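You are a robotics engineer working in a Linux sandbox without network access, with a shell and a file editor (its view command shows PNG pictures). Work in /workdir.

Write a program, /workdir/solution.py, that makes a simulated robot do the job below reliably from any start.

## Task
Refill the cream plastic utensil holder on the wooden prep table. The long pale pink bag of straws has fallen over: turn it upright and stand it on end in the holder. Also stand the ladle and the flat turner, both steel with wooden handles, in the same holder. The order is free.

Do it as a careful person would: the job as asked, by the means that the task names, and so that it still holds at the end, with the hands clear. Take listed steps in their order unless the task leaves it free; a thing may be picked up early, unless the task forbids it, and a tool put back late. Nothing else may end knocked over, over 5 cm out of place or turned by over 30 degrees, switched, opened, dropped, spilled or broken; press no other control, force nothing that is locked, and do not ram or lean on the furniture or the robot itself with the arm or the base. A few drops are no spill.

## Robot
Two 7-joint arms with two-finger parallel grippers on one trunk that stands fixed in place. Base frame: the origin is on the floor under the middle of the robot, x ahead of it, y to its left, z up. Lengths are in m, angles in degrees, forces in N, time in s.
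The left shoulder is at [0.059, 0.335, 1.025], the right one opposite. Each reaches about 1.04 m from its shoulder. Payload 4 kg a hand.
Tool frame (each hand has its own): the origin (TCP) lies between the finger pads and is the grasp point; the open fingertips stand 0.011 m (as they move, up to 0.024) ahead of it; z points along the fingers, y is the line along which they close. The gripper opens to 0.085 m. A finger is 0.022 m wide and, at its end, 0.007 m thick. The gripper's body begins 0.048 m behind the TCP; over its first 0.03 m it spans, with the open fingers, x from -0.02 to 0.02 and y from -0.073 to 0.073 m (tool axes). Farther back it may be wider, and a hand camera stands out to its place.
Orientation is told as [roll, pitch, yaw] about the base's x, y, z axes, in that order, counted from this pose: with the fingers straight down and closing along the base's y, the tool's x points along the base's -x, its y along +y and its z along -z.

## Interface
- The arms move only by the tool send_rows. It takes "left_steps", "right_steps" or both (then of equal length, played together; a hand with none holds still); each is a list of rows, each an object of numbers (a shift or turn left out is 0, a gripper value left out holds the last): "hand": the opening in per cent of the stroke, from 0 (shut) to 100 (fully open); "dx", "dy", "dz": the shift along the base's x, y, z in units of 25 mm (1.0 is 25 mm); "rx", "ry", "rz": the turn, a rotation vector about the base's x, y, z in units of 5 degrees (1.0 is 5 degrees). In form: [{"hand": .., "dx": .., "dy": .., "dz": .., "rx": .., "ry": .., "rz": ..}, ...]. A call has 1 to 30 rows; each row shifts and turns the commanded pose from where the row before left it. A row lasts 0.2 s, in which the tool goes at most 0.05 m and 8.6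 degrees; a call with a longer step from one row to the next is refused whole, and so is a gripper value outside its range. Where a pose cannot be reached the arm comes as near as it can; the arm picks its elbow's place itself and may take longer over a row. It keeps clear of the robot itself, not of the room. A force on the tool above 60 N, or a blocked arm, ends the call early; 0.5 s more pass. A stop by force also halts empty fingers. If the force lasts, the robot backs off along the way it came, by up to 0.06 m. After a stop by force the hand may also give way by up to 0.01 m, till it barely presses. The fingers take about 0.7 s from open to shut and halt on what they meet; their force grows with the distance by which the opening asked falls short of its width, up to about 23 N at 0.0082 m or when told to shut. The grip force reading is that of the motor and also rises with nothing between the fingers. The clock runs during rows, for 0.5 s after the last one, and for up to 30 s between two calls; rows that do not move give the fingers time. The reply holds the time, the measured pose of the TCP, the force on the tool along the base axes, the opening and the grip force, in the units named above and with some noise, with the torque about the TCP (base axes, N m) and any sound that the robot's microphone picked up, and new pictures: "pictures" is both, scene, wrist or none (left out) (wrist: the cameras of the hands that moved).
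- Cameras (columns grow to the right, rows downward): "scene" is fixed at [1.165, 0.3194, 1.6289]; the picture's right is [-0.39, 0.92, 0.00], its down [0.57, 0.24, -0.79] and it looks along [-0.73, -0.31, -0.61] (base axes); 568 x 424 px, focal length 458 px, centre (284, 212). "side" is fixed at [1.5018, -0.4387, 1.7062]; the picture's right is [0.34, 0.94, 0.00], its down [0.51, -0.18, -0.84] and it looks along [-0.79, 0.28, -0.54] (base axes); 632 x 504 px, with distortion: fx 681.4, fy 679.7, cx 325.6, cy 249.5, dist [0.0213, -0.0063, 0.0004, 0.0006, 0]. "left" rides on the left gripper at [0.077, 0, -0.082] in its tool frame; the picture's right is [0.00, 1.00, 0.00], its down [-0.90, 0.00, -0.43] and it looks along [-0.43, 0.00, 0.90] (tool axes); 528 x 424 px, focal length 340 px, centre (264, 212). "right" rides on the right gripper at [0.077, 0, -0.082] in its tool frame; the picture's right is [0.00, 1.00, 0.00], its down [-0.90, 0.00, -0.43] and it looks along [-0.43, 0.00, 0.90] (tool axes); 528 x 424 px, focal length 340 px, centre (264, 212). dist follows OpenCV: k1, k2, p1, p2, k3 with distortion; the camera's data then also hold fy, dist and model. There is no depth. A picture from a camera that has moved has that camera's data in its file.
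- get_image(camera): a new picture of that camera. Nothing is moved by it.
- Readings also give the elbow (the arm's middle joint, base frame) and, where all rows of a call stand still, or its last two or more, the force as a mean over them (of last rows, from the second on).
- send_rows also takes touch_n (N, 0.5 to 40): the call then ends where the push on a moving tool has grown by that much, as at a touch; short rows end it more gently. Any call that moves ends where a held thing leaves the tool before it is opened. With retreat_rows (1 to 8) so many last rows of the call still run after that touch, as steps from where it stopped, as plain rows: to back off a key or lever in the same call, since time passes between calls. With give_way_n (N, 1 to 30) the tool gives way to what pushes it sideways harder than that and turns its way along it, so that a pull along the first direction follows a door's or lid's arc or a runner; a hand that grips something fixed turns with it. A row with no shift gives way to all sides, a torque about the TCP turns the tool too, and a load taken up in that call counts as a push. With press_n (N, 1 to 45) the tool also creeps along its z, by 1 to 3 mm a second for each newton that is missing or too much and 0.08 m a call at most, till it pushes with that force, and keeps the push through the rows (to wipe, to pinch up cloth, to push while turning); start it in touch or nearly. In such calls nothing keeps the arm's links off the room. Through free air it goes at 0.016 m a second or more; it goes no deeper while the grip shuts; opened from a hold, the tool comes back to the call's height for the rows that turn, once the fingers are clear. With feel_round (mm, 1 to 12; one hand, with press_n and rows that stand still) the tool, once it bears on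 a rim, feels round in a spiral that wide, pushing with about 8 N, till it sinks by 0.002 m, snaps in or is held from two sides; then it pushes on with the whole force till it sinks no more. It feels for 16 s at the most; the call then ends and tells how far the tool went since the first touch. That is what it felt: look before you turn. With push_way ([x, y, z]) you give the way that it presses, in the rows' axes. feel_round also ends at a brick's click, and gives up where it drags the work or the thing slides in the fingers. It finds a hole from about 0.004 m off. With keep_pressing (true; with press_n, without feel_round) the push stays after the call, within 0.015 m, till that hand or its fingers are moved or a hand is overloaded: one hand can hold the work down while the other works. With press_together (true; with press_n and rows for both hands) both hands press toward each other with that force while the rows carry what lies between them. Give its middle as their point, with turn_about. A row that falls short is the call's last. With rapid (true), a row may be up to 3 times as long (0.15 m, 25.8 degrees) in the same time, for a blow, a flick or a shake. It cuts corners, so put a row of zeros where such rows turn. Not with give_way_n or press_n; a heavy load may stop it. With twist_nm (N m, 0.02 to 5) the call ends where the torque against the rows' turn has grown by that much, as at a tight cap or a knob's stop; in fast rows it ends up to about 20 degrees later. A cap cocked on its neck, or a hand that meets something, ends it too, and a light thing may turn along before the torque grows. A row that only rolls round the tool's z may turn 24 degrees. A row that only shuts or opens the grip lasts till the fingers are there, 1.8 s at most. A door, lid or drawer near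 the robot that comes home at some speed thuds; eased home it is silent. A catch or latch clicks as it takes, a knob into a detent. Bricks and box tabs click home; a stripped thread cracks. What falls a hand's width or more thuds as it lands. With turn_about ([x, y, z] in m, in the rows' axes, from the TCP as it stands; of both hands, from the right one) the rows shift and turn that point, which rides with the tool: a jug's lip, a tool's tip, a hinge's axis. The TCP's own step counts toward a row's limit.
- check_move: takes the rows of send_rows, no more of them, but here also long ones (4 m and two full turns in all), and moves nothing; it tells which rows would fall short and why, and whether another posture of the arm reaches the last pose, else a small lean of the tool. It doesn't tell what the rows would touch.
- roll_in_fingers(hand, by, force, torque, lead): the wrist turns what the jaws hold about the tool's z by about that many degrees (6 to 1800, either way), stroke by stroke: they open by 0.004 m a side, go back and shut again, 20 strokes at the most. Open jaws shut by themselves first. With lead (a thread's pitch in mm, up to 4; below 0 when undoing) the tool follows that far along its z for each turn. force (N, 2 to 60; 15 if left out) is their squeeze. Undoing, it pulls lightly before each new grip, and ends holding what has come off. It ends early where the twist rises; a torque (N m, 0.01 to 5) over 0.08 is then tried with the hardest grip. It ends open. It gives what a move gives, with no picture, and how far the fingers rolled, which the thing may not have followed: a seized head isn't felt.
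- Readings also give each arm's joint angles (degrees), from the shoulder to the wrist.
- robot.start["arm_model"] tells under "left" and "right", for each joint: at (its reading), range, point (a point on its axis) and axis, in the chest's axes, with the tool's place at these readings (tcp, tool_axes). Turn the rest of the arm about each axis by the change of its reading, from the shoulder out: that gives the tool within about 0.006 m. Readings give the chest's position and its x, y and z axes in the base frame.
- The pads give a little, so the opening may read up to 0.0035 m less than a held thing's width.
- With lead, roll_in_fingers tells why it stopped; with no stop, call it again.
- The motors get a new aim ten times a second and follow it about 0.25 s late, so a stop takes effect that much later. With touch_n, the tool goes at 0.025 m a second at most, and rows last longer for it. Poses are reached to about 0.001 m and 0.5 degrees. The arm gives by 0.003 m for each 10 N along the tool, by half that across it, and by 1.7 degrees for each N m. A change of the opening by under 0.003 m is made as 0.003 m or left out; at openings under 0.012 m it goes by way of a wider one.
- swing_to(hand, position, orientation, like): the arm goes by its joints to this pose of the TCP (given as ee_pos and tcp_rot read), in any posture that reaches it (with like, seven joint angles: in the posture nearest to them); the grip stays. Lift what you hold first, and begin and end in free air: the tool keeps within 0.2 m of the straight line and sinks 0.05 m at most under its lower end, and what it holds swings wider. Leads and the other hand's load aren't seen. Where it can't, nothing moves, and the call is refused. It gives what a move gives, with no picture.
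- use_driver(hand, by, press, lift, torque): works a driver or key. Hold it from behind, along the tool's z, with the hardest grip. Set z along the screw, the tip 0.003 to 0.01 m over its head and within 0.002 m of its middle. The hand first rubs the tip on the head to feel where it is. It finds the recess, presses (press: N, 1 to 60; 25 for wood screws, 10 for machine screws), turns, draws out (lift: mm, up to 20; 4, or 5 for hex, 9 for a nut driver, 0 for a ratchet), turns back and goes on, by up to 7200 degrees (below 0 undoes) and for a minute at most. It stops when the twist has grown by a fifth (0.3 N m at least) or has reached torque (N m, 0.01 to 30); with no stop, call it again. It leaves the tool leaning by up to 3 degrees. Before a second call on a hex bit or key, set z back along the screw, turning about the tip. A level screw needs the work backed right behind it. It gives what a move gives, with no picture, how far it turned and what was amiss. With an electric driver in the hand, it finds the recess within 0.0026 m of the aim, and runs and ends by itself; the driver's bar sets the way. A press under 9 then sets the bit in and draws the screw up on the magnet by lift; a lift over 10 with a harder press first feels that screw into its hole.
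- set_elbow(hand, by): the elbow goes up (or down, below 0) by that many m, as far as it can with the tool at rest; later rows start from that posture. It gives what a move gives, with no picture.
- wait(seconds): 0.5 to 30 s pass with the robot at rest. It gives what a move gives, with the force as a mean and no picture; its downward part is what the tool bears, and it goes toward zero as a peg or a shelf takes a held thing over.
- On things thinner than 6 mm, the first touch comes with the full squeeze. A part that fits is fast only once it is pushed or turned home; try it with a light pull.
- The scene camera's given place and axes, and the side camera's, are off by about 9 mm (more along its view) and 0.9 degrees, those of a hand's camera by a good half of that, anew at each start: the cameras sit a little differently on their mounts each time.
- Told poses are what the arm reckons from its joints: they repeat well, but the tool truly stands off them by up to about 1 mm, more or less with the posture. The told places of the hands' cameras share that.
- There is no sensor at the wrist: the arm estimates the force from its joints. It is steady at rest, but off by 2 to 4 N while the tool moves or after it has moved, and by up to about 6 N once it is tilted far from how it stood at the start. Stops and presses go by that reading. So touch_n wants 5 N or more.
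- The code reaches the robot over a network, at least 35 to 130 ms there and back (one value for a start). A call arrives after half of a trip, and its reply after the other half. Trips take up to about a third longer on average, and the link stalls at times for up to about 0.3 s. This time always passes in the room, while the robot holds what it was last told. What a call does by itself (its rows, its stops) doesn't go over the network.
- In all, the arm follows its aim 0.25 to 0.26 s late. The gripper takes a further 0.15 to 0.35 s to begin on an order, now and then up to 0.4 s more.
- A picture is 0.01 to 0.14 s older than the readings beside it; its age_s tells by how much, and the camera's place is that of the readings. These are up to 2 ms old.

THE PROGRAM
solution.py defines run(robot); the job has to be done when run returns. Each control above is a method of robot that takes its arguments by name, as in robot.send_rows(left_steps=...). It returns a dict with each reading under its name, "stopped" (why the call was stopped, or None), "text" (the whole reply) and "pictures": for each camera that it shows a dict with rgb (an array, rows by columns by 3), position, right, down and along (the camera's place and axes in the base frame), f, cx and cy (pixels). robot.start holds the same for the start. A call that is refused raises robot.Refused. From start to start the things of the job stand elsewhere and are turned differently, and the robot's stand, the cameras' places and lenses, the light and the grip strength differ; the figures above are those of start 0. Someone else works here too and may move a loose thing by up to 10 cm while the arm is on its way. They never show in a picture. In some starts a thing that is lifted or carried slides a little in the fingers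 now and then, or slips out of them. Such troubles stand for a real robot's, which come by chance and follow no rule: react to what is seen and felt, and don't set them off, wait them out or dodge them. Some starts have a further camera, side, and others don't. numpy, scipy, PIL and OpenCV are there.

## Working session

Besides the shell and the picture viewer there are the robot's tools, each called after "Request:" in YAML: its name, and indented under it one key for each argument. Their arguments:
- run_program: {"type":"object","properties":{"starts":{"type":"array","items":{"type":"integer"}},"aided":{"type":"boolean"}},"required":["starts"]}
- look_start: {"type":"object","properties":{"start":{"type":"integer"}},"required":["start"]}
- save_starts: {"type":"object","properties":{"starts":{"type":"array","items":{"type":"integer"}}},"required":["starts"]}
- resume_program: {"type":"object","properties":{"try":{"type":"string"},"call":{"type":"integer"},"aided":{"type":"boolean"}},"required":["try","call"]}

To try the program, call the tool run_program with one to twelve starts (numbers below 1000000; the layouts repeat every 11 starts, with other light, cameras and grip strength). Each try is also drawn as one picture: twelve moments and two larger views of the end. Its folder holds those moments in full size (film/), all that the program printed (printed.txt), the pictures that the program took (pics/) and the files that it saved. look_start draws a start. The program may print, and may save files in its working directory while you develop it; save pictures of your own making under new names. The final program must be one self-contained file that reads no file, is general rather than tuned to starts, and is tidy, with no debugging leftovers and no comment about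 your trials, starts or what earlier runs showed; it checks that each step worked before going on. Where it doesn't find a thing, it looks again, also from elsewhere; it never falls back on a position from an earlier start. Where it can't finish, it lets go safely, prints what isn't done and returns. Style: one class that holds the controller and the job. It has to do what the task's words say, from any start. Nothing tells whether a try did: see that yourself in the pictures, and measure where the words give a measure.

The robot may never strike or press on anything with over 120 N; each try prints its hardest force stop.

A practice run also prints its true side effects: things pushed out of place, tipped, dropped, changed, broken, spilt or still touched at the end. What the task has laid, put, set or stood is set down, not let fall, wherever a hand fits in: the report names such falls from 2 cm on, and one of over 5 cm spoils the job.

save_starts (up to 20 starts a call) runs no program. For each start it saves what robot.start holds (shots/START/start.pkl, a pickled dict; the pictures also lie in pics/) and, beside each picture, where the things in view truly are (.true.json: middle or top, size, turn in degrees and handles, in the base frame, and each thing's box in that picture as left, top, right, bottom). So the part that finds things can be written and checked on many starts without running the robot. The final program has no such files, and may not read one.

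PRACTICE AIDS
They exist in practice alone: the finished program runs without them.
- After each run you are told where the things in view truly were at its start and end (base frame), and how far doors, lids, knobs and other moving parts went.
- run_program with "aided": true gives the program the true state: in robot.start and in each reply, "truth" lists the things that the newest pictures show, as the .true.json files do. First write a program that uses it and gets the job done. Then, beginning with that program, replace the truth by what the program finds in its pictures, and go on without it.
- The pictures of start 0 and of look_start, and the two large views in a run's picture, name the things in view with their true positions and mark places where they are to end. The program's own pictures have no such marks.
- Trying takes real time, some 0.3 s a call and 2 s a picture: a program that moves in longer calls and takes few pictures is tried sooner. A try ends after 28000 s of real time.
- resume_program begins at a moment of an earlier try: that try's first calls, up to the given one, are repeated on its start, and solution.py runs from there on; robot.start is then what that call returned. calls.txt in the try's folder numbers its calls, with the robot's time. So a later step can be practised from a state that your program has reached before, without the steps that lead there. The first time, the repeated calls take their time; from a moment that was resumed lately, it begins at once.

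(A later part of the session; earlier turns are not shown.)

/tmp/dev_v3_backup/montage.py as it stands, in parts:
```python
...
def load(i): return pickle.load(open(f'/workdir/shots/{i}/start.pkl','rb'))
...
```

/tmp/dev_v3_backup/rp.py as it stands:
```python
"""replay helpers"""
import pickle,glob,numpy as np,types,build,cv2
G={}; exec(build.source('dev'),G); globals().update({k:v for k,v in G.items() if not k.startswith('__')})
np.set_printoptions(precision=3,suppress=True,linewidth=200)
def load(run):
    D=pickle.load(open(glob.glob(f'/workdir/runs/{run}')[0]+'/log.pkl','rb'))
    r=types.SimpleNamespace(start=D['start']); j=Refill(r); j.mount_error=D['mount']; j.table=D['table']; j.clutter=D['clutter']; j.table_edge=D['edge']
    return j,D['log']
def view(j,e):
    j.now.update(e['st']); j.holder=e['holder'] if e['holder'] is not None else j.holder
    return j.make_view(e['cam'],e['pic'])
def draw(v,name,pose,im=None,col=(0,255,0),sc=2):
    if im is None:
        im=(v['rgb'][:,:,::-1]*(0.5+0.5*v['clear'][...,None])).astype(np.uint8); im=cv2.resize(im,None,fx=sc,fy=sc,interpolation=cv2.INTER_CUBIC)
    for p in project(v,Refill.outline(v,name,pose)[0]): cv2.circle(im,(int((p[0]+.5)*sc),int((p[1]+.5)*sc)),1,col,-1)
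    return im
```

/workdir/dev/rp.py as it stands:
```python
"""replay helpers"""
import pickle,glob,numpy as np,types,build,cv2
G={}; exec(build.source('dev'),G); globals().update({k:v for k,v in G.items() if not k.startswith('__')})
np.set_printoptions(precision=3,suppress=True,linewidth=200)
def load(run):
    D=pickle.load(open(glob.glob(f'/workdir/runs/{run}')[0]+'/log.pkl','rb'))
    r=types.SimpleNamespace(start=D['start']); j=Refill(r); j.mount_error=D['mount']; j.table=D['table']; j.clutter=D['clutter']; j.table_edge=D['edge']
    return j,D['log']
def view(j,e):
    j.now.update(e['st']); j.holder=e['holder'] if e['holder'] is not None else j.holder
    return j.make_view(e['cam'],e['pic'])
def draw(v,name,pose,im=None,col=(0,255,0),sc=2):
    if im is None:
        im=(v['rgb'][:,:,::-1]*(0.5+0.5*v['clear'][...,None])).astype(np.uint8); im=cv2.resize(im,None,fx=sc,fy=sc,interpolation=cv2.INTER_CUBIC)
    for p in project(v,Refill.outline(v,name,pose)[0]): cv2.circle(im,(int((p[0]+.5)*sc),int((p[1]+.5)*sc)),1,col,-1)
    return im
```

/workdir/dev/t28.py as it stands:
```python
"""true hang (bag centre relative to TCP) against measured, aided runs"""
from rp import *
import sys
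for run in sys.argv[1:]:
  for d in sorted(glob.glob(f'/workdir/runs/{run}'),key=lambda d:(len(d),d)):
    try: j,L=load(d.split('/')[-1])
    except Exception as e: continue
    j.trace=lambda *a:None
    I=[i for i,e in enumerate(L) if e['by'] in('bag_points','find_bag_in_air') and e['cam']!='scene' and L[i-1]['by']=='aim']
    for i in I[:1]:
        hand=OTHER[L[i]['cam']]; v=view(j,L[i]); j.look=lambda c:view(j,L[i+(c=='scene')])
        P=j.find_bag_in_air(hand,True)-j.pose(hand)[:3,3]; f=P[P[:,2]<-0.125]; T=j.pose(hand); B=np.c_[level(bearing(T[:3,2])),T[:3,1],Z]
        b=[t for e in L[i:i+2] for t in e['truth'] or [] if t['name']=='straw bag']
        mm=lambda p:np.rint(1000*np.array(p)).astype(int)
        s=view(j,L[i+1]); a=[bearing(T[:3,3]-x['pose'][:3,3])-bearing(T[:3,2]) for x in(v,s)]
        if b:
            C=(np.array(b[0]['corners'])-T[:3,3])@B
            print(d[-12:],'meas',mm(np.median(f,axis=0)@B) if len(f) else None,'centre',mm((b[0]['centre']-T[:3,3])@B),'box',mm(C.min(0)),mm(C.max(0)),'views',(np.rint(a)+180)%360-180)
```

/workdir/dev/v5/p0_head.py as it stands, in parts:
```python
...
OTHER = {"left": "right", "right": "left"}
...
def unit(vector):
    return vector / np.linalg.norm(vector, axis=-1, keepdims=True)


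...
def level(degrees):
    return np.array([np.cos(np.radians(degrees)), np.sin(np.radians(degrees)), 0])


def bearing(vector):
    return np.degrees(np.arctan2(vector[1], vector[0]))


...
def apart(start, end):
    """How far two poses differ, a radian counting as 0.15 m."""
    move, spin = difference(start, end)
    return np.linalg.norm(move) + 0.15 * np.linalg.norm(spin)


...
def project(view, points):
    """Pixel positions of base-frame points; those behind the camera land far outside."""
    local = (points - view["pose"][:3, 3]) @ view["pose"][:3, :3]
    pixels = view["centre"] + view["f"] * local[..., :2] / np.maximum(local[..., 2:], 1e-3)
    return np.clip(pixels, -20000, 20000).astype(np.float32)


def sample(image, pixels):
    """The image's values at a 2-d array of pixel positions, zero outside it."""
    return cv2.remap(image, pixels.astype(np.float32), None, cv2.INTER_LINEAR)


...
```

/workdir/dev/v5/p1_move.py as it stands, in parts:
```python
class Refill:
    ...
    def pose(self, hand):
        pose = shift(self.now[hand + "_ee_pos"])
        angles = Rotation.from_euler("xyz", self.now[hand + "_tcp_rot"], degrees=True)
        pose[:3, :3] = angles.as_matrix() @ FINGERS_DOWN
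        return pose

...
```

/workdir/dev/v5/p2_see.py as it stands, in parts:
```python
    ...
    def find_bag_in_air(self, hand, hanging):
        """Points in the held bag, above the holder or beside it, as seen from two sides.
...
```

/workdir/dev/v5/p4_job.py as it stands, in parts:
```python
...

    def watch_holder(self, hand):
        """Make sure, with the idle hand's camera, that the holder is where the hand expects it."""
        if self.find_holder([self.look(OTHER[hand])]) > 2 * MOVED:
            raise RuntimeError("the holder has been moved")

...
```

```bash
cd /workdir/dev; python3 show.py 030_start39 | sed -n 5,16p; python3 show.py 030_start39 3 1.0 15 18 19 21 22 23
```

```text
14 45 right look_agai
15 58 left aim
16 58 right aim
17 58 left find_bag_
18 58 scene find_bag_
19 63 left find_bag_
20 63 scene find_bag_
21 76 left put_in
22 76 right put_in
23 78 right look_into
24 80 right look_into
25 83 right look_into
```

View /workdir/dev/m.png

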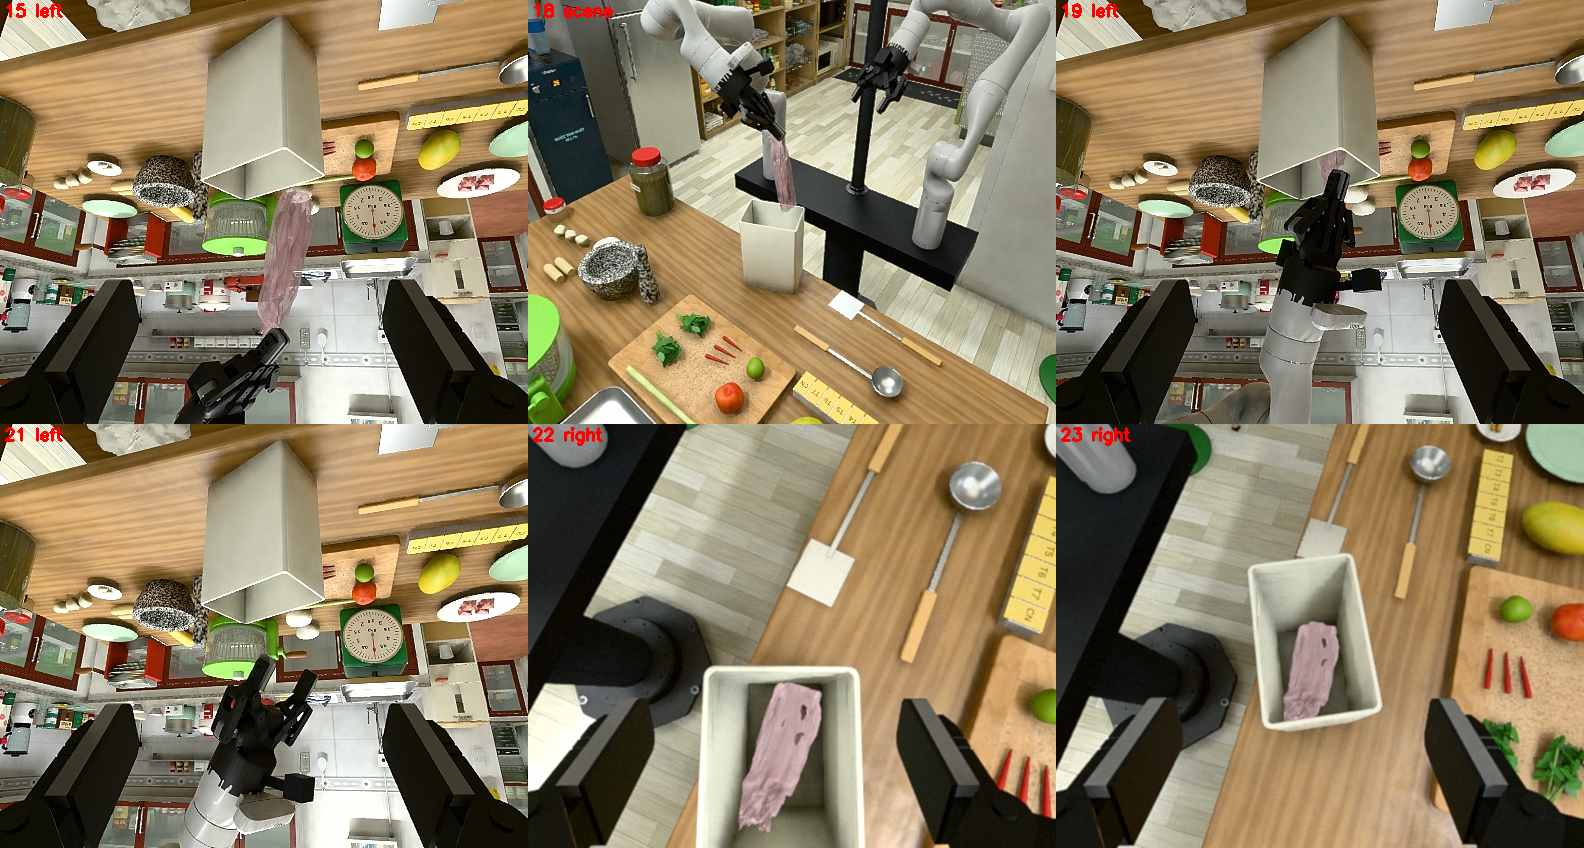

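```bash
cd /workdir; python3 - <<'E'
import json,glob
for s in list(range(20))+[901,904,905,910,911,917,920]:
    f=sorted(glob.glob(f'shots/{s}/pics/*scene*.true.json')+glob.glob(f'shots/{s}/*scene*.true.json'))
    if not f: print(s,'none'); continue
    T=json.load(open(f[0])); T=T if isinstance(T,list) else T.get('things',T)
    h=[t for t in T if t['name']=='utensil holder'][0]; b=[t for t in T if t['name']=='straw bag']
    print(s,s%11,h['centre'][:2],h.get('yaw'),b[0]['centre'][:2] if b else None,b[0].get('yaw') if b else None,end=' | ' if s%2==0 else '\n')
E
for d in runs/030_*; do echo -n "$(basename $d): "; grep -m1 " holder " $d/trace.txt; done
```

```text
0 0 [0.471, 0.02] 82.0 [0.526, -0.31] 169.0 | 1 1 [0.496, 0.081] 95.0 [0.576, -0.31] 169.0
2 2 [0.611, -0.175] 90.0 [0.528, -0.314] 179.0 | 3 3 [0.506, 0.071] 21.0 [0.476, -0.31] 169.0
4 4 [0.516, -0.178] -34.0 [0.477, -0.36] 169.0 | 5 5 [0.545, -0.025] -139.0 [0.527, -0.31] 169.0
6 6 [0.531, 0.051] -67.0 [0.577, -0.31] 169.0 | 7 7 [0.499, 0.007] -7.0 [0.526, -0.36] 169.0
8 8 [0.506, -0.041] -43.0 [0.526, -0.31] 169.0 | 9 9 [0.573, -0.03] -13.0 [0.576, -0.31] 169.0
10 10 [0.564, -0.031] 107.0 [0.577, -0.31] 169.0 | 11 0 [0.471, 0.02] 82.0 [0.526, -0.31] 169.0
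12 1 [0.496, 0.081] 95.0 [0.576, -0.31] 169.0 | 13 2 [0.611, -0.175] 90.0 [0.528, -0.314] 179.0
14 3 [0.506, 0.071] 21.0 [0.477, -0.31] 169.0 | 15 4 [0.516, -0.178] -34.0 [0.476, -0.36] 169.0
16 5 [0.545, -0.025] -139.0 [0.526, -0.31] 169.0 | 17 6 [0.531, 0.051] -67.0 [0.576, -0.31] 169.0
18 7 [0.499, 0.007] -7.0 [0.526, -0.36] 169.0 | 19 8 [0.506, -0.041] -43.0 [0.526, -0.31] 169.0
901 10 [0.564, -0.031] 107.0 [0.576, -0.31] 169.0
904 2 [0.611, -0.175] 90.0 [0.528, -0.314] 179.0 | 905 3 [0.506, 0.071] 21.0 [0.476, -0.31] 169.0
910 8 [0.506, -0.041] -43.0 [0.526, -0.31] 169.0 | 911 9 [0.573, -0.03] -13.0 [0.576, -0.31] 169.0
917 4 [0.516, -0.178] -34.0 [0.476, -0.36] 169.0
920 7 [0.499, 0.007] -7.0 [0.526, -0.36] 169.0 | 030_start32: 16 holder 0.868 [ 0.564 -0.03   0.78 ] 107.334
030_start33: 24 holder 0.804 [0.471 0.02  0.78 ] 81.921
030_start34: 17 holder 0.796 [0.496 0.082 0.78 ] 95.438
030_start35: 17 holder 0.811 [ 0.611 -0.177  0.78 ] 89.967
030_start36: 23 holder 0.818 [0.506 0.071 0.78 ] 21.391
030_start37: 19 holder 0.792 [ 0.517 -0.178  0.78 ] 146.331
030_start38: 17 holder 0.818 [ 0.546 -0.024  0.78 ] 40.65
030_start39: 17 holder 0.895 [0.531 0.05  0.78 ] 113.194
030_start40: 21 holder 0.725 [0.5   0.008 0.78 ] 172.115
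030_start41: 19 holder 0.894 [ 0.507 -0.042  0.78 ] 137.181
030_start42: 19 holder 0.792 [ 0.572 -0.031  0.78 ] 166.913
030_start43: 16 holder 0.855 [ 0.563 -0.031  0.78 ] 107.097
```

```bash
cd /workdir/runs; for d in 027_start23 028_start23 029_start23 025_start0 024_start917; do echo $d; cut -c1-130 $d/printed.txt | sed 's/\[ *[-0-9]* *[-0-9]* *[-0-9]* *[-0-9]* *[-0-9]* *[-0-9]* *[-0-9]*\] c/c/' | sed -n '1,5p;$p'; done; cd ../dev; python3 t28.py '027_*' 2>&1 | tail -1
```

```text
027_start23
hang 4232 1458 [-0.008  0.015 -0.15 ]
feel tips [52, 1, 166] tilt 33 op 2 c [27, -10, 94] x -25 69 top 176 H [1, 1]
feel tips [57, -1, 165] tilt 33 op 2 c [31, -10, 93] x -24 71 top 176 H [1, 1]
grip tips [57, -1, 165] tilt 32 op 13 c [34, 15, 71] x -26 72 top 155 H [1, 1]
move tips [56, 0, 168] tilt 12 op 13 c [34, 18, 70] x -25 72 top 154 H [1, 1]
end tips [57, 0, 296] tilt 35 op 85 c [34, 18, 70] x -25 72 top 154 H [1, 1]
028_start23
hang 4330 1493 [-0.008  0.015 -0.15 ]
feel tips [52, 0, 170] tilt 40 op 2 c [31, -2, 96] x -19 68 top 182 H [1, 1]
feel tips [57, 1, 170] tilt 40 op 2 c [36, -5, 95] x -13 71 top 181 H [1, 1]
grip tips [57, 0, 170] tilt 40 op 13 c [38, 12, 78] x -14 72 top 164 H [1, 1]
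move tips [58, 0, 168] tilt 12 op 13 c [38, 15, 76] x -14 72 top 163 H [1, 1]
end tips [57, 0, 295] tilt 35 op 85 c [38, 15, 76] x -14 72 top 163 H [1, 1]
029_start23
hang 4342 1497 [-0.007  0.015 -0.15 ]
feel tips [51, 3, 166] tilt 36 op 2 c [30, -5, 94] x -20 67 top 177 H [1, 1]
feel tips [57, 4, 166] tilt 36 op 2 c [34, -5, 93] x -19 71 top 176 H [1, 1]
grip tips [57, 5, 166] tilt 36 op 13 c [33, 3, 81] x -22 71 top 168 H [1, 0]
move tips [57, 0, 167] tilt 12 op 13 c [33, 12, 77] x -22 70 top 162 H [1, 1]
end tips [58, -1, 296] tilt 35 op 85 c [34, 12, 77] x -22 70 top 161 H [1, 1]
025_start0
hang 2748 974 [ 0.012 -0.005 -0.151]
feel tips [38, 1, 164] tilt 23 op 1 c [32, 0, 89] x 2 61 top 175 H [0, 0]
feel tips [57, 1, 164] tilt 23 op 1 c [43, 1, 89] x 6 70 top 174 H [1, 0]
grip tips [57, 1, 164] tilt 23 op 13 c [44, -1, 85] x 5 71 top 173 H [1, 0]
move tips [58, 1, 166] tilt 12 op 13 c [43, -1, 85] x 4 71 top 174 H [1, 0]
end tips [57, 1, 293] tilt 34 op 85 c [44, 4, 84] x 4 71 top 173 H [1, 0]
024_start917
hang 1841 1022 [ 0.019 -0.    -0.164]
feel tips [38, 0, 164] tilt 23 op 2 c [44, -9, 85] x 9 70 top 174 H [0, 0]
feel tips [59, 2, 164] tilt 23 op 1 c [46, -5, 86] x 8 69 top 173 H [0, 0]
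grip tips [58, 1, 165] tilt 23 op 13 c [45, -6, 86] x 9 70 top 173 H [0, 0]
move tips [58, 1, 167] tilt 12 op 13 c [45, -6, 86] x 8 71 top 174 H [0, 0]
end tips [59, 1, 295] tilt 35 op 85 c [44, -16, 86] x 9 70 top 178 H [0, 0]
```

```bash
cd /workdir/dev; cat > t29.py <<'E'
"""pink masks round the hanging bag, on a vertical plane through the TCP facing each camera"""
from rp import *
import sys
rows=[]
for run in sys.argv[1:]:
  for d in sorted(glob.glob(f'/workdir/runs/{run}'),key=lambda d:(len(d),d)):
    j,L=load(d.split('/')[-1]); j.trace=lambda *a:None
    I=[i for i,e in enumerate(L) if e['by'] in('bag_points','find_bag_in_air') and e['cam']!='scene' and L[i-1]['by']=='aim']
    for i in I[:1]:
        hand=OTHER[L[i]['cam']]; ims=[]
        for k in (i-2,i,i+1):
            v=view(j,L[k]); T=j.pose(hand); n=unit((T[:3,3]-v['pose'][:3,3])*[1,1,0]); u=np.cross(n,Z)
            g=np.mgrid[0.02:-0.22:-0.001,-0.07:0.07:0.001]; P=T[:3,3]+g[0][...,None]*Z+g[1][...,None]*u
            px=project(v,P); im=sample(v['rgb'],px)[:,:,::-1].copy(); m=np.uint8(sample(v['pink'],px)>0.5)
            cv2.drawContours(im,cv2.findContours(m,cv2.RETR_LIST,cv2.CHAIN_APPROX_NONE)[0],-1,(0,255,0),1); cv2.line(im,(70,0),(70,240),(255,0,0),1)
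            cv2.putText(im,f"{d[-2:]} {round((bearing(n)-bearing(T[:3,2])+180)%360-180)}",(2,12),0,0.4,(0,0,255),1); ims.append(im[:240,:140])
        rows.append(np.hstack(ims))
while len(rows)%4: rows.append(0*rows[0])
cv2.imwrite('m.png',np.vstack([np.hstack(rows[k:k+4]) for k in range(0,len(rows),4)]))
E
python3 t29.py '030_*' '026_start23' '026_start30' '026_start26' '026_start28'
```

```text
(no output)
```

View /workdir/dev/m.png

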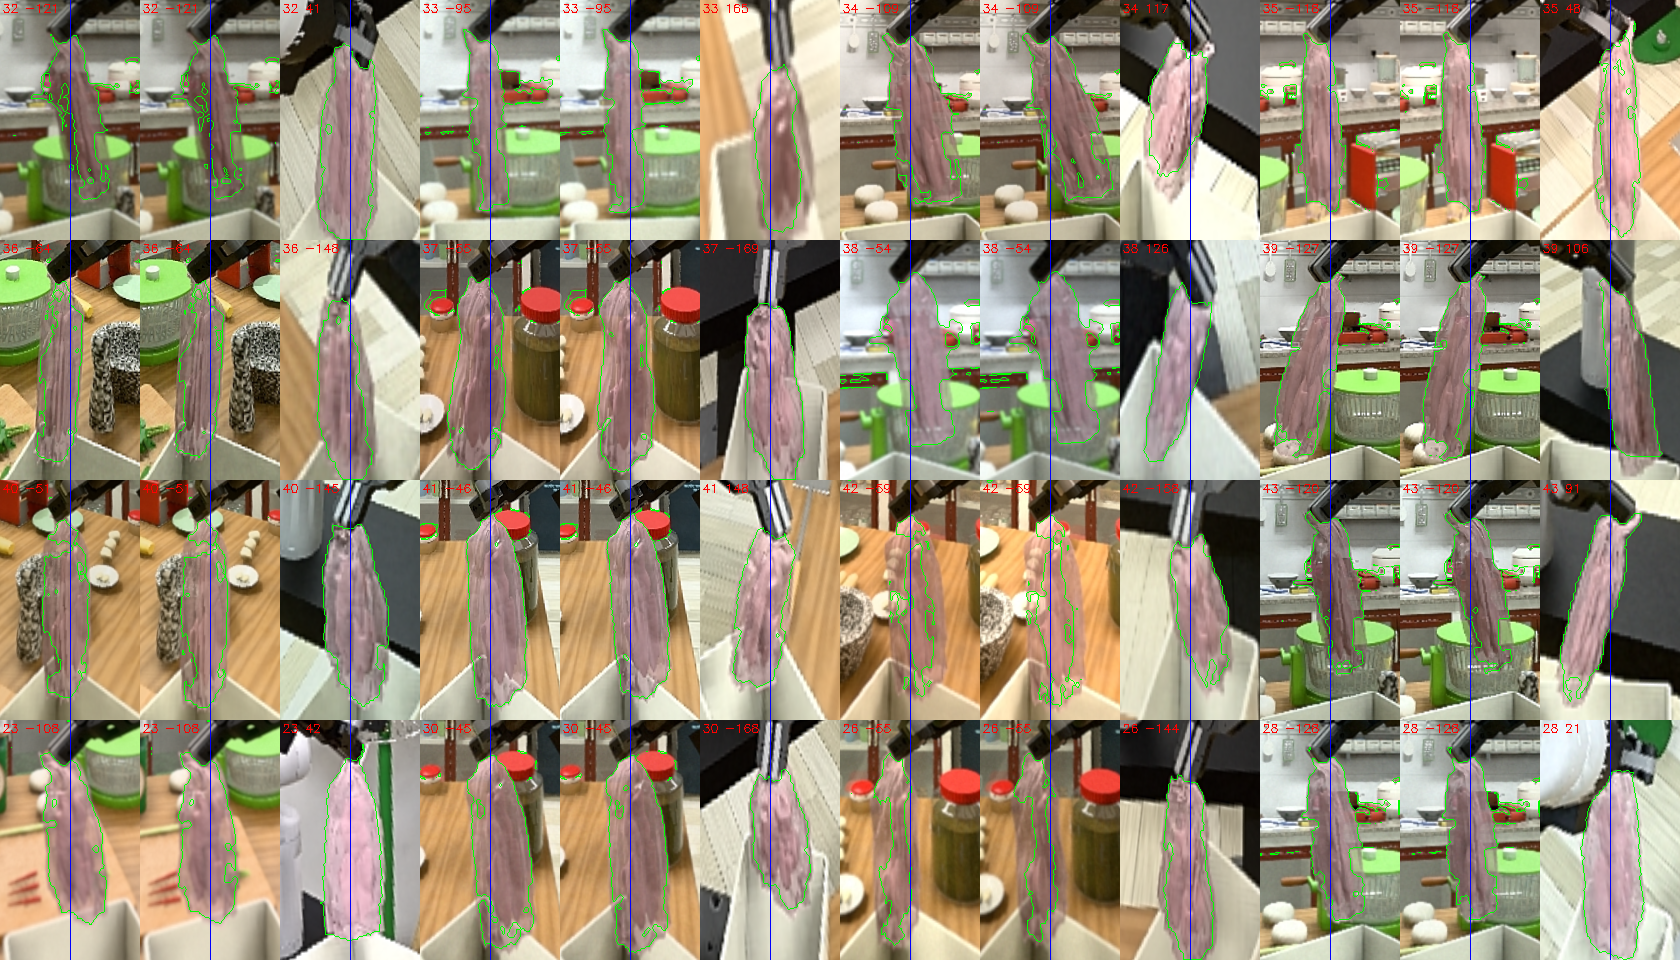

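```bash
cd /workdir/dev
cat > t30.py <<'E'
"""axis lean of the hanging bag"""
from rp import *
import sys
for run in sys.argv[1:]:
  for d in sorted(glob.glob(f'/workdir/runs/{run}'),key=lambda d:(len(d),d)):
    j,L=load(d.split('/')[-1]); j.trace=lambda *a:None
    I=[i for i,e in enumerate(L) if e['by'] in('bag_points','find_bag_in_air') and e['cam']!='scene' and L[i-1]['by']=='aim']
    for i in I[:1]:
        hand=OTHER[L[i]['cam']]; out=[]
        for k in (i-2,i):
            view(j,L[i]); j.look=lambda c:view(j,L[i+1 if c=='scene' else k]); T=j.pose(hand); B=np.c_[level(bearing(T[:3,2])),T[:3,1],Z]
            P=(j.find_bag_in_air(hand,True)-T[:3,3])@B
            zs=np.arange(-0.15,-0.044,0.015); M=np.array([np.median(P[abs(P[:,2]-z)<0.008],axis=0) for z in zs if (abs(P[:,2]-z)<0.008).sum()>10])
            if len(M)<4: out.append('few'); continue
            a=np.polyfit(M[:,2]+0.15,M[:,:2],1)
            out.append(f"n{len(M)} lean {np.degrees(np.arctan(a[0])).round()} foot {np.rint(a[1]*1000)} top {np.rint((a[1]+0.14*a[0])*1000)[0]}")
        print(d[-7:],*out,sep=' | ')
E
python3 t30.py '030_*' '026_*' '017_start0' '017_start917' 2>&1
```

```text
start32 | n8 lean [14. -4.] foot [-26.   4.] top 8.0 | n8 lean [13. -4.] foot [-22.   4.] top 11.0
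start33 | n8 lean [-6.  2.] foot [-1. -7.] top -16.0 | n8 lean [-8.  2.] foot [ 5. -6.] top -16.0
start34 | n8 lean [12.  8.] foot [-24. -10.] top 6.0 | n8 lean [14.  9.] foot [-28. -16.] top 6.0
start35 | n8 lean [  5. -10.] foot [7. 7.] top 19.0 | n8 lean [  7. -10.] foot [6. 7.] top 22.0
start36 | n8 lean [-2. -1.] foot [12.  5.] top 6.0 | n8 lean [-2. -2.] foot [12.  6.] top 6.0
start37 | n8 lean [3. 3.] foot [ 9. -7.] top 17.0 | n8 lean [7. 2.] foot [-0. -4.] top 17.0
start38 | n8 lean [9. 2.] foot [-30. -13.] top -8.0 | n8 lean [11. -3.] foot [-33.  -6.] top -6.0
start39 | n8 lean [-13. -11.] foot [30. 18.] top -2.0 | n8 lean [-12.  -8.] foot [27. 11.] top -2.0
start40 | n8 lean [2. 0.] foot [-1. -4.] top 5.0 | n8 lean [2. 2.] foot [-1. -6.] top 5.0
start41 | n8 lean [ 1. -6.] foot [-14.   3.] top -11.0 | n8 lean [ 1. -8.] foot [-14.   6.] top -11.0
start42 | n8 lean [6. 2.] foot [-15.  -5.] top 1.0 | n8 lean [6. 3.] foot [-14.  -7.] top 1.0
start43 | n8 lean [11. -7.] foot [-23.  12.] top 5.0 | n8 lean [11. -3.] foot [-23.   2.] top 5.0
start20 | n8 lean [ 2. -1.] foot [-5. -5.] top -1.0 | n8 lean [ 1. -1.] foot [-4. -4.] top -1.0
start21 | n8 lean [10. -3.] foot [-16.   6.] top 8.0 | n8 lean [11. -3.] foot [-21.   6.] top 7.0
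start22 | n8 lean [1. 3.] foot [  5. -10.] top 7.0 | n8 lean [4. 1.] foot [-1. -5.] top 9.0
start23 | n8 lean [ 12. -13.] foot [-14.  16.] top 15.0 | n8 lean [  8. -12.] foot [-5. 11.] top 15.0
start24 | n8 lean [5. 4.] foot [-0. -7.] top 11.0 | n8 lean [1. 5.] foot [ 5. -7.] top 8.0
start25 | n8 lean [ 2. -3.] foot [-2. -0.] top 2.0 | n8 lean [-2. -3.] foot [ 5. -0.] top 1.0
start26 | n8 lean [5. 0.] foot [ 9. -5.] top 20.0 | n8 lean [4. 0.] foot [ 7. -4.] top 17.0
start27 | n8 lean [ 0. -1.] foot [-7.  2.] top -7.0 | n8 lean [-2. -2.] foot [-2.  1.] top -7.0
start28 | n8 lean [ 4. -4.] foot [-9.  3.] top 0.0 | n8 lean [ 1. -3.] foot [-2.  1.] top 1.0
start29 | n8 lean [-2.  2.] foot [11. -5.] top 7.0 | n8 lean [-2.  2.] foot [11. -4.] top 7.0
start30 | n8 lean [ 6. -1.] foot [-25.  -4.] top -9.0 | n8 lean [8. 2.] foot [-23.  -9.] top -3.0
_start0 | n8 lean [4. 3.] foot [-5.  3.] top 6.0 | n8 lean [8. 6.] foot [-10.  -4.] top 9.0
tart917 | n8 lean [ 4. -7.] foot [5. 9.] top 16.0 | n8 lean [ 4. -7.] foot [5. 9.] top 16.0
```

```bash
cd /workdir/dev; cat > t31.py <<'E'
"""mask variants on the hanging bag"""
from rp import *
import sys
rows=[]
def loose(v):
    l,r,b=cv2.split(v['colour']); r=r/2; b=b/2
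    return l,r,b
for run in sys.argv[1:]:
  for d in sorted(glob.glob(f'/workdir/runs/{run}'),key=lambda d:(len(d),d)):
    j,L=load(d.split('/')[-1]); j.trace=lambda *a:None
    I=[i for i,e in enumerate(L) if e['by'] in('bag_points','find_bag_in_air') and e['cam']!='scene' and L[i-1]['by']=='aim']
    for i in I[:1]:
        hand=OTHER[L[i]['cam']]; ims=[]
        k0=max(k for k in range(i) if L[k]['by']=='watch_holder' and L[k]['cam']==L[i]['cam'])
        b=view(j,L[k0]); v=view(j,L[i]); T=j.pose(hand); n=unit((T[:3,3]-v['pose'][:3,3])*[1,1,0]); u=np.cross(n,Z)
        g=np.mgrid[0.02:-0.22:-0.001,-0.07:0.07:0.001]; P=T[:3,3]+g[0][...,None]*Z+g[1][...,None]*u; px=project(v,P)
        diff=v['colour']-b['colour']; diff-=np.median(diff,axis=(0,1))
        m1=cv2.morphologyEx(cv2.morphologyEx(v['pink'],cv2.MORPH_OPEN,np.ones((5,5))),cv2.MORPH_CLOSE,np.ones((7,7)))
        m2=np.float32(np.linalg.norm(diff,axis=2)>0.15); m2=cv2.morphologyEx(cv2.morphologyEx(m2,cv2.MORPH_CLOSE,np.ones((3,3))),cv2.MORPH_OPEN,np.ones((7,7)))
        for m in (m1,m2):
            im=sample(v['rgb'],px)[:,:,::-1].copy(); m=np.uint8(sample(m,px)>0.5)
            cv2.drawContours(im,cv2.findContours(m,cv2.RETR_LIST,cv2.CHAIN_APPROX_NONE)[0],-1,(0,255,0),1)
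            cv2.putText(im,f"{d[-2:]} {apart(b['pose'],v['pose']):.3f}",(2,12),0,0.4,(0,0,255),1); ims.append(im[:240,:140])
        rows.append(np.hstack(ims))
while len(rows)%6: rows.append(0*rows[0])
cv2.imwrite('m.png',np.vstack([np.hstack(rows[k:k+6]) for k in range(0,len(rows),6)]))
E
python3 t31.py '030_*' '026_*'
```

```text
(no output)
```

View /workdir/dev/m.png

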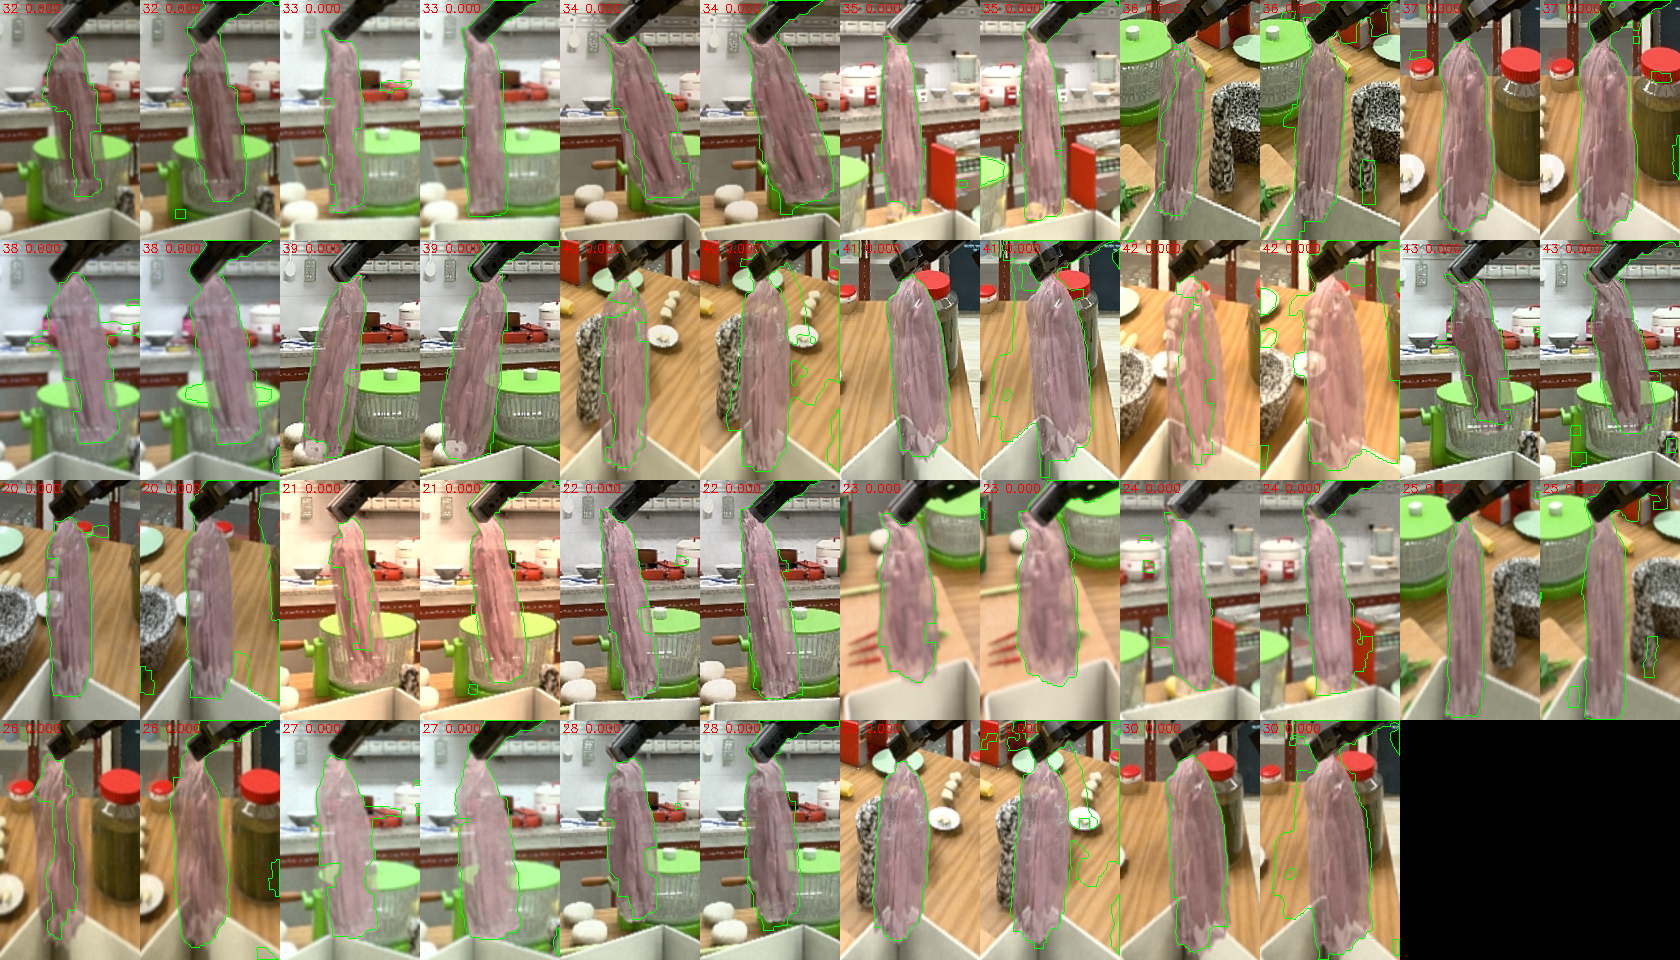

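```bash
cd /workdir/dev; cat > t32.py <<'E'
from rp import *
import sys
for run in sys.argv[1:]:
  for d in sorted(glob.glob(f'/workdir/runs/{run}'),key=lambda d:(len(d),d)):
    j,L=load(d.split('/')[-1]); j.trace=lambda *a:None
    I=[i for i,e in enumerate(L) if e['by'] in('bag_points','find_bag_in_air') and e['cam']!='scene' and L[i-1]['by']=='aim']
    for i in I[:1]:
        hand=OTHER[L[i]['cam']]; out=[]
        view(j,L[i]); j.look=lambda c:view(j,L[i+(c=='scene')]); P=j.find_bag_in_air(hand,True); T=j.pose(hand)
        P=P[(P[:,2]<T[2,3]-0.04)]; zs=np.arange(-0.15,-0.044,0.015)+T[2,3]; M=np.array([np.median(P[abs(P[:,2]-z)<0.008],axis=0) for z in zs if (abs(P[:,2]-z)<0.008).sum()>10])
        Q=(M[:,None]+np.random.default_rng(0).uniform(-0.012,0.012,(1,200,3)))
        for k in (i,i+1):
            v=view(j,L[k]); c=sample(v['colour'],project(v,Q)).reshape(-1,3)[:,1:]/2; w=v['colour'][v['wood']>0][:,1:]/2
            out.append(f"wood {np.median(w,0).round(2)} {np.percentile(w[:,1],95):.2f} bag r {np.percentile(c[:,0],[10,50]).round(2)} b {np.percentile(c[:,1],[10,50]).round(2)}")
        print(d[-2:],*out,sep=' | ')
E
python3 t32.py '030_*' '026_*'
```

```text
32 | wood [ 0.21 -0.38] -0.24 bag r [0.16 0.26] b [-0.12 -0.05] | wood [ 0.24 -0.44] -0.31 bag r [0.13 0.22] b [-0.02  0.01]
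33 | wood [ 0.19 -0.33] -0.21 bag r [0.1  0.19] b [-0.11 -0.01] | wood [ 0.25 -0.36] -0.16 bag r [0.06 0.26] b [-0.09 -0.05]
34 | wood [ 0.25 -0.37] -0.21 bag r [0.21 0.28] b [-0.06 -0.04] | wood [ 0.24 -0.4 ] -0.27 bag r [0.16 0.21] b [-0.02 -0.01]
35 | wood [ 0.22 -0.33] -0.19 bag r [0.19 0.24] b [-0.05 -0.03] | wood [ 0.29 -0.4 ] -0.16 bag r [0.18 0.25] b [-0.04 -0.01]
36 | wood [ 0.2  -0.39] -0.20 bag r [0.16 0.2 ] b [-0.1  -0.04] | wood [ 0.22 -0.41] -0.28 bag r [0.11 0.21] b [-0.05 -0.  ]
37 | wood [ 0.25 -0.35] -0.20 bag r [0.19 0.27] b [-0.07 -0.02] | wood [ 0.25 -0.37] -0.26 bag r [0.19 0.23] b [0.01 0.02]
38 | wood [ 0.18 -0.3 ] -0.18 bag r [0.1  0.18] b [0.03 0.05] | wood [ 0.19 -0.31] -0.23 bag r [-0.03  0.11] b [-0.02  0.06]
39 | wood [ 0.22 -0.38] -0.24 bag r [0.17 0.24] b [-0.05 -0.03] | wood [ 0.22 -0.43] -0.30 bag r [0.14 0.2 ] b [-0.05 -0.02]
40 | wood [ 0.21 -0.37] -0.20 bag r [0.18 0.23] b [-0.11 -0.07] | wood [ 0.17 -0.38] -0.27 bag r [0.12 0.16] b [0.   0.02]
41 | wood [ 0.2  -0.32] -0.22 bag r [0.18 0.21] b [-0.01  0.01] | wood [ 0.22 -0.36] -0.26 bag r [0.04 0.21] b [-0.02 -0.  ]
42 | wood [ 0.15 -0.29] -0.17 bag r [0.28 0.33] b [-0.14 -0.11] | wood [ 0.23 -0.41] -0.28 bag r [0.13 0.22] b [-0.04 -0.01]
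43 | wood [ 0.18 -0.34] -0.22 bag r [0.13 0.23] b [-0.1  -0.05] | wood [ 0.22 -0.4 ] -0.27 bag r [0.15 0.19] b [0.   0.01]
20 | wood [ 0.19 -0.32] -0.18 bag r [0.16 0.21] b [-0.03  0.02] | wood [ 0.2  -0.34] -0.25 bag r [0.09 0.17] b [0.02 0.05]
21 | wood [ 0.23 -0.36] -0.17 bag r [0.33 0.38] b [-0.13 -0.11] | wood [ 0.22 -0.4 ] -0.29 bag r [0.17 0.23] b [-0.04 -0.04]
22 | wood [ 0.23 -0.34] -0.21 bag r [0.17 0.21] b [-0.01  0.02] | wood [ 0.22 -0.34] -0.26 bag r [0.11 0.22] b [-0.02  0.02]
23 | wood [ 0.25 -0.36] -0.19 bag r [0.23 0.26] b [-0.02  0.  ] | wood [ 0.24 -0.32] -0.19 bag r [0.16 0.22] b [0.05 0.07]
24 | wood [ 0.22 -0.34] -0.21 bag r [0.15 0.21] b [-0.03  0.  ] | wood [ 0.25 -0.39] -0.28 bag r [0.02 0.02] b [-0.07 -0.04]
25 | wood [ 0.21 -0.36] -0.20 bag r [0.18 0.21] b [-0.07 -0.02] | wood [ 0.24 -0.37] -0.23 bag r [0.17 0.24] b [0.   0.02]
26 | wood [ 0.25 -0.43] -0.23 bag r [0.21 0.28] b [-0.16 -0.1 ] | wood [ 0.26 -0.44] -0.30 bag r [0.18 0.23] b [-0.03 -0.01]
27 | wood [ 0.16 -0.33] -0.20 bag r [0.11 0.16] b [-0.03 -0.01] | wood [ 0.21 -0.38] -0.23 bag r [0.13 0.19] b [-0.08 -0.04]
28 | wood [ 0.18 -0.34] -0.23 bag r [0.13 0.19] b [-0.02  0.  ] | wood [ 0.18 -0.33] -0.25 bag r [0.09 0.17] b [-0.01  0.04]
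29 | wood [ 0.21 -0.32] -0.17 bag r [0.16 0.22] b [-0.02  0.01] | wood [ 0.22 -0.36] -0.26 bag r [0.16 0.21] b [-0.01  0.  ]
30 | wood [ 0.24 -0.35] -0.20 bag r [0.22 0.26] b [-0.07 -0.04] | wood [ 0.24 -0.38] -0.28 bag r [0.06 0.23] b [-0.    0.02]
```

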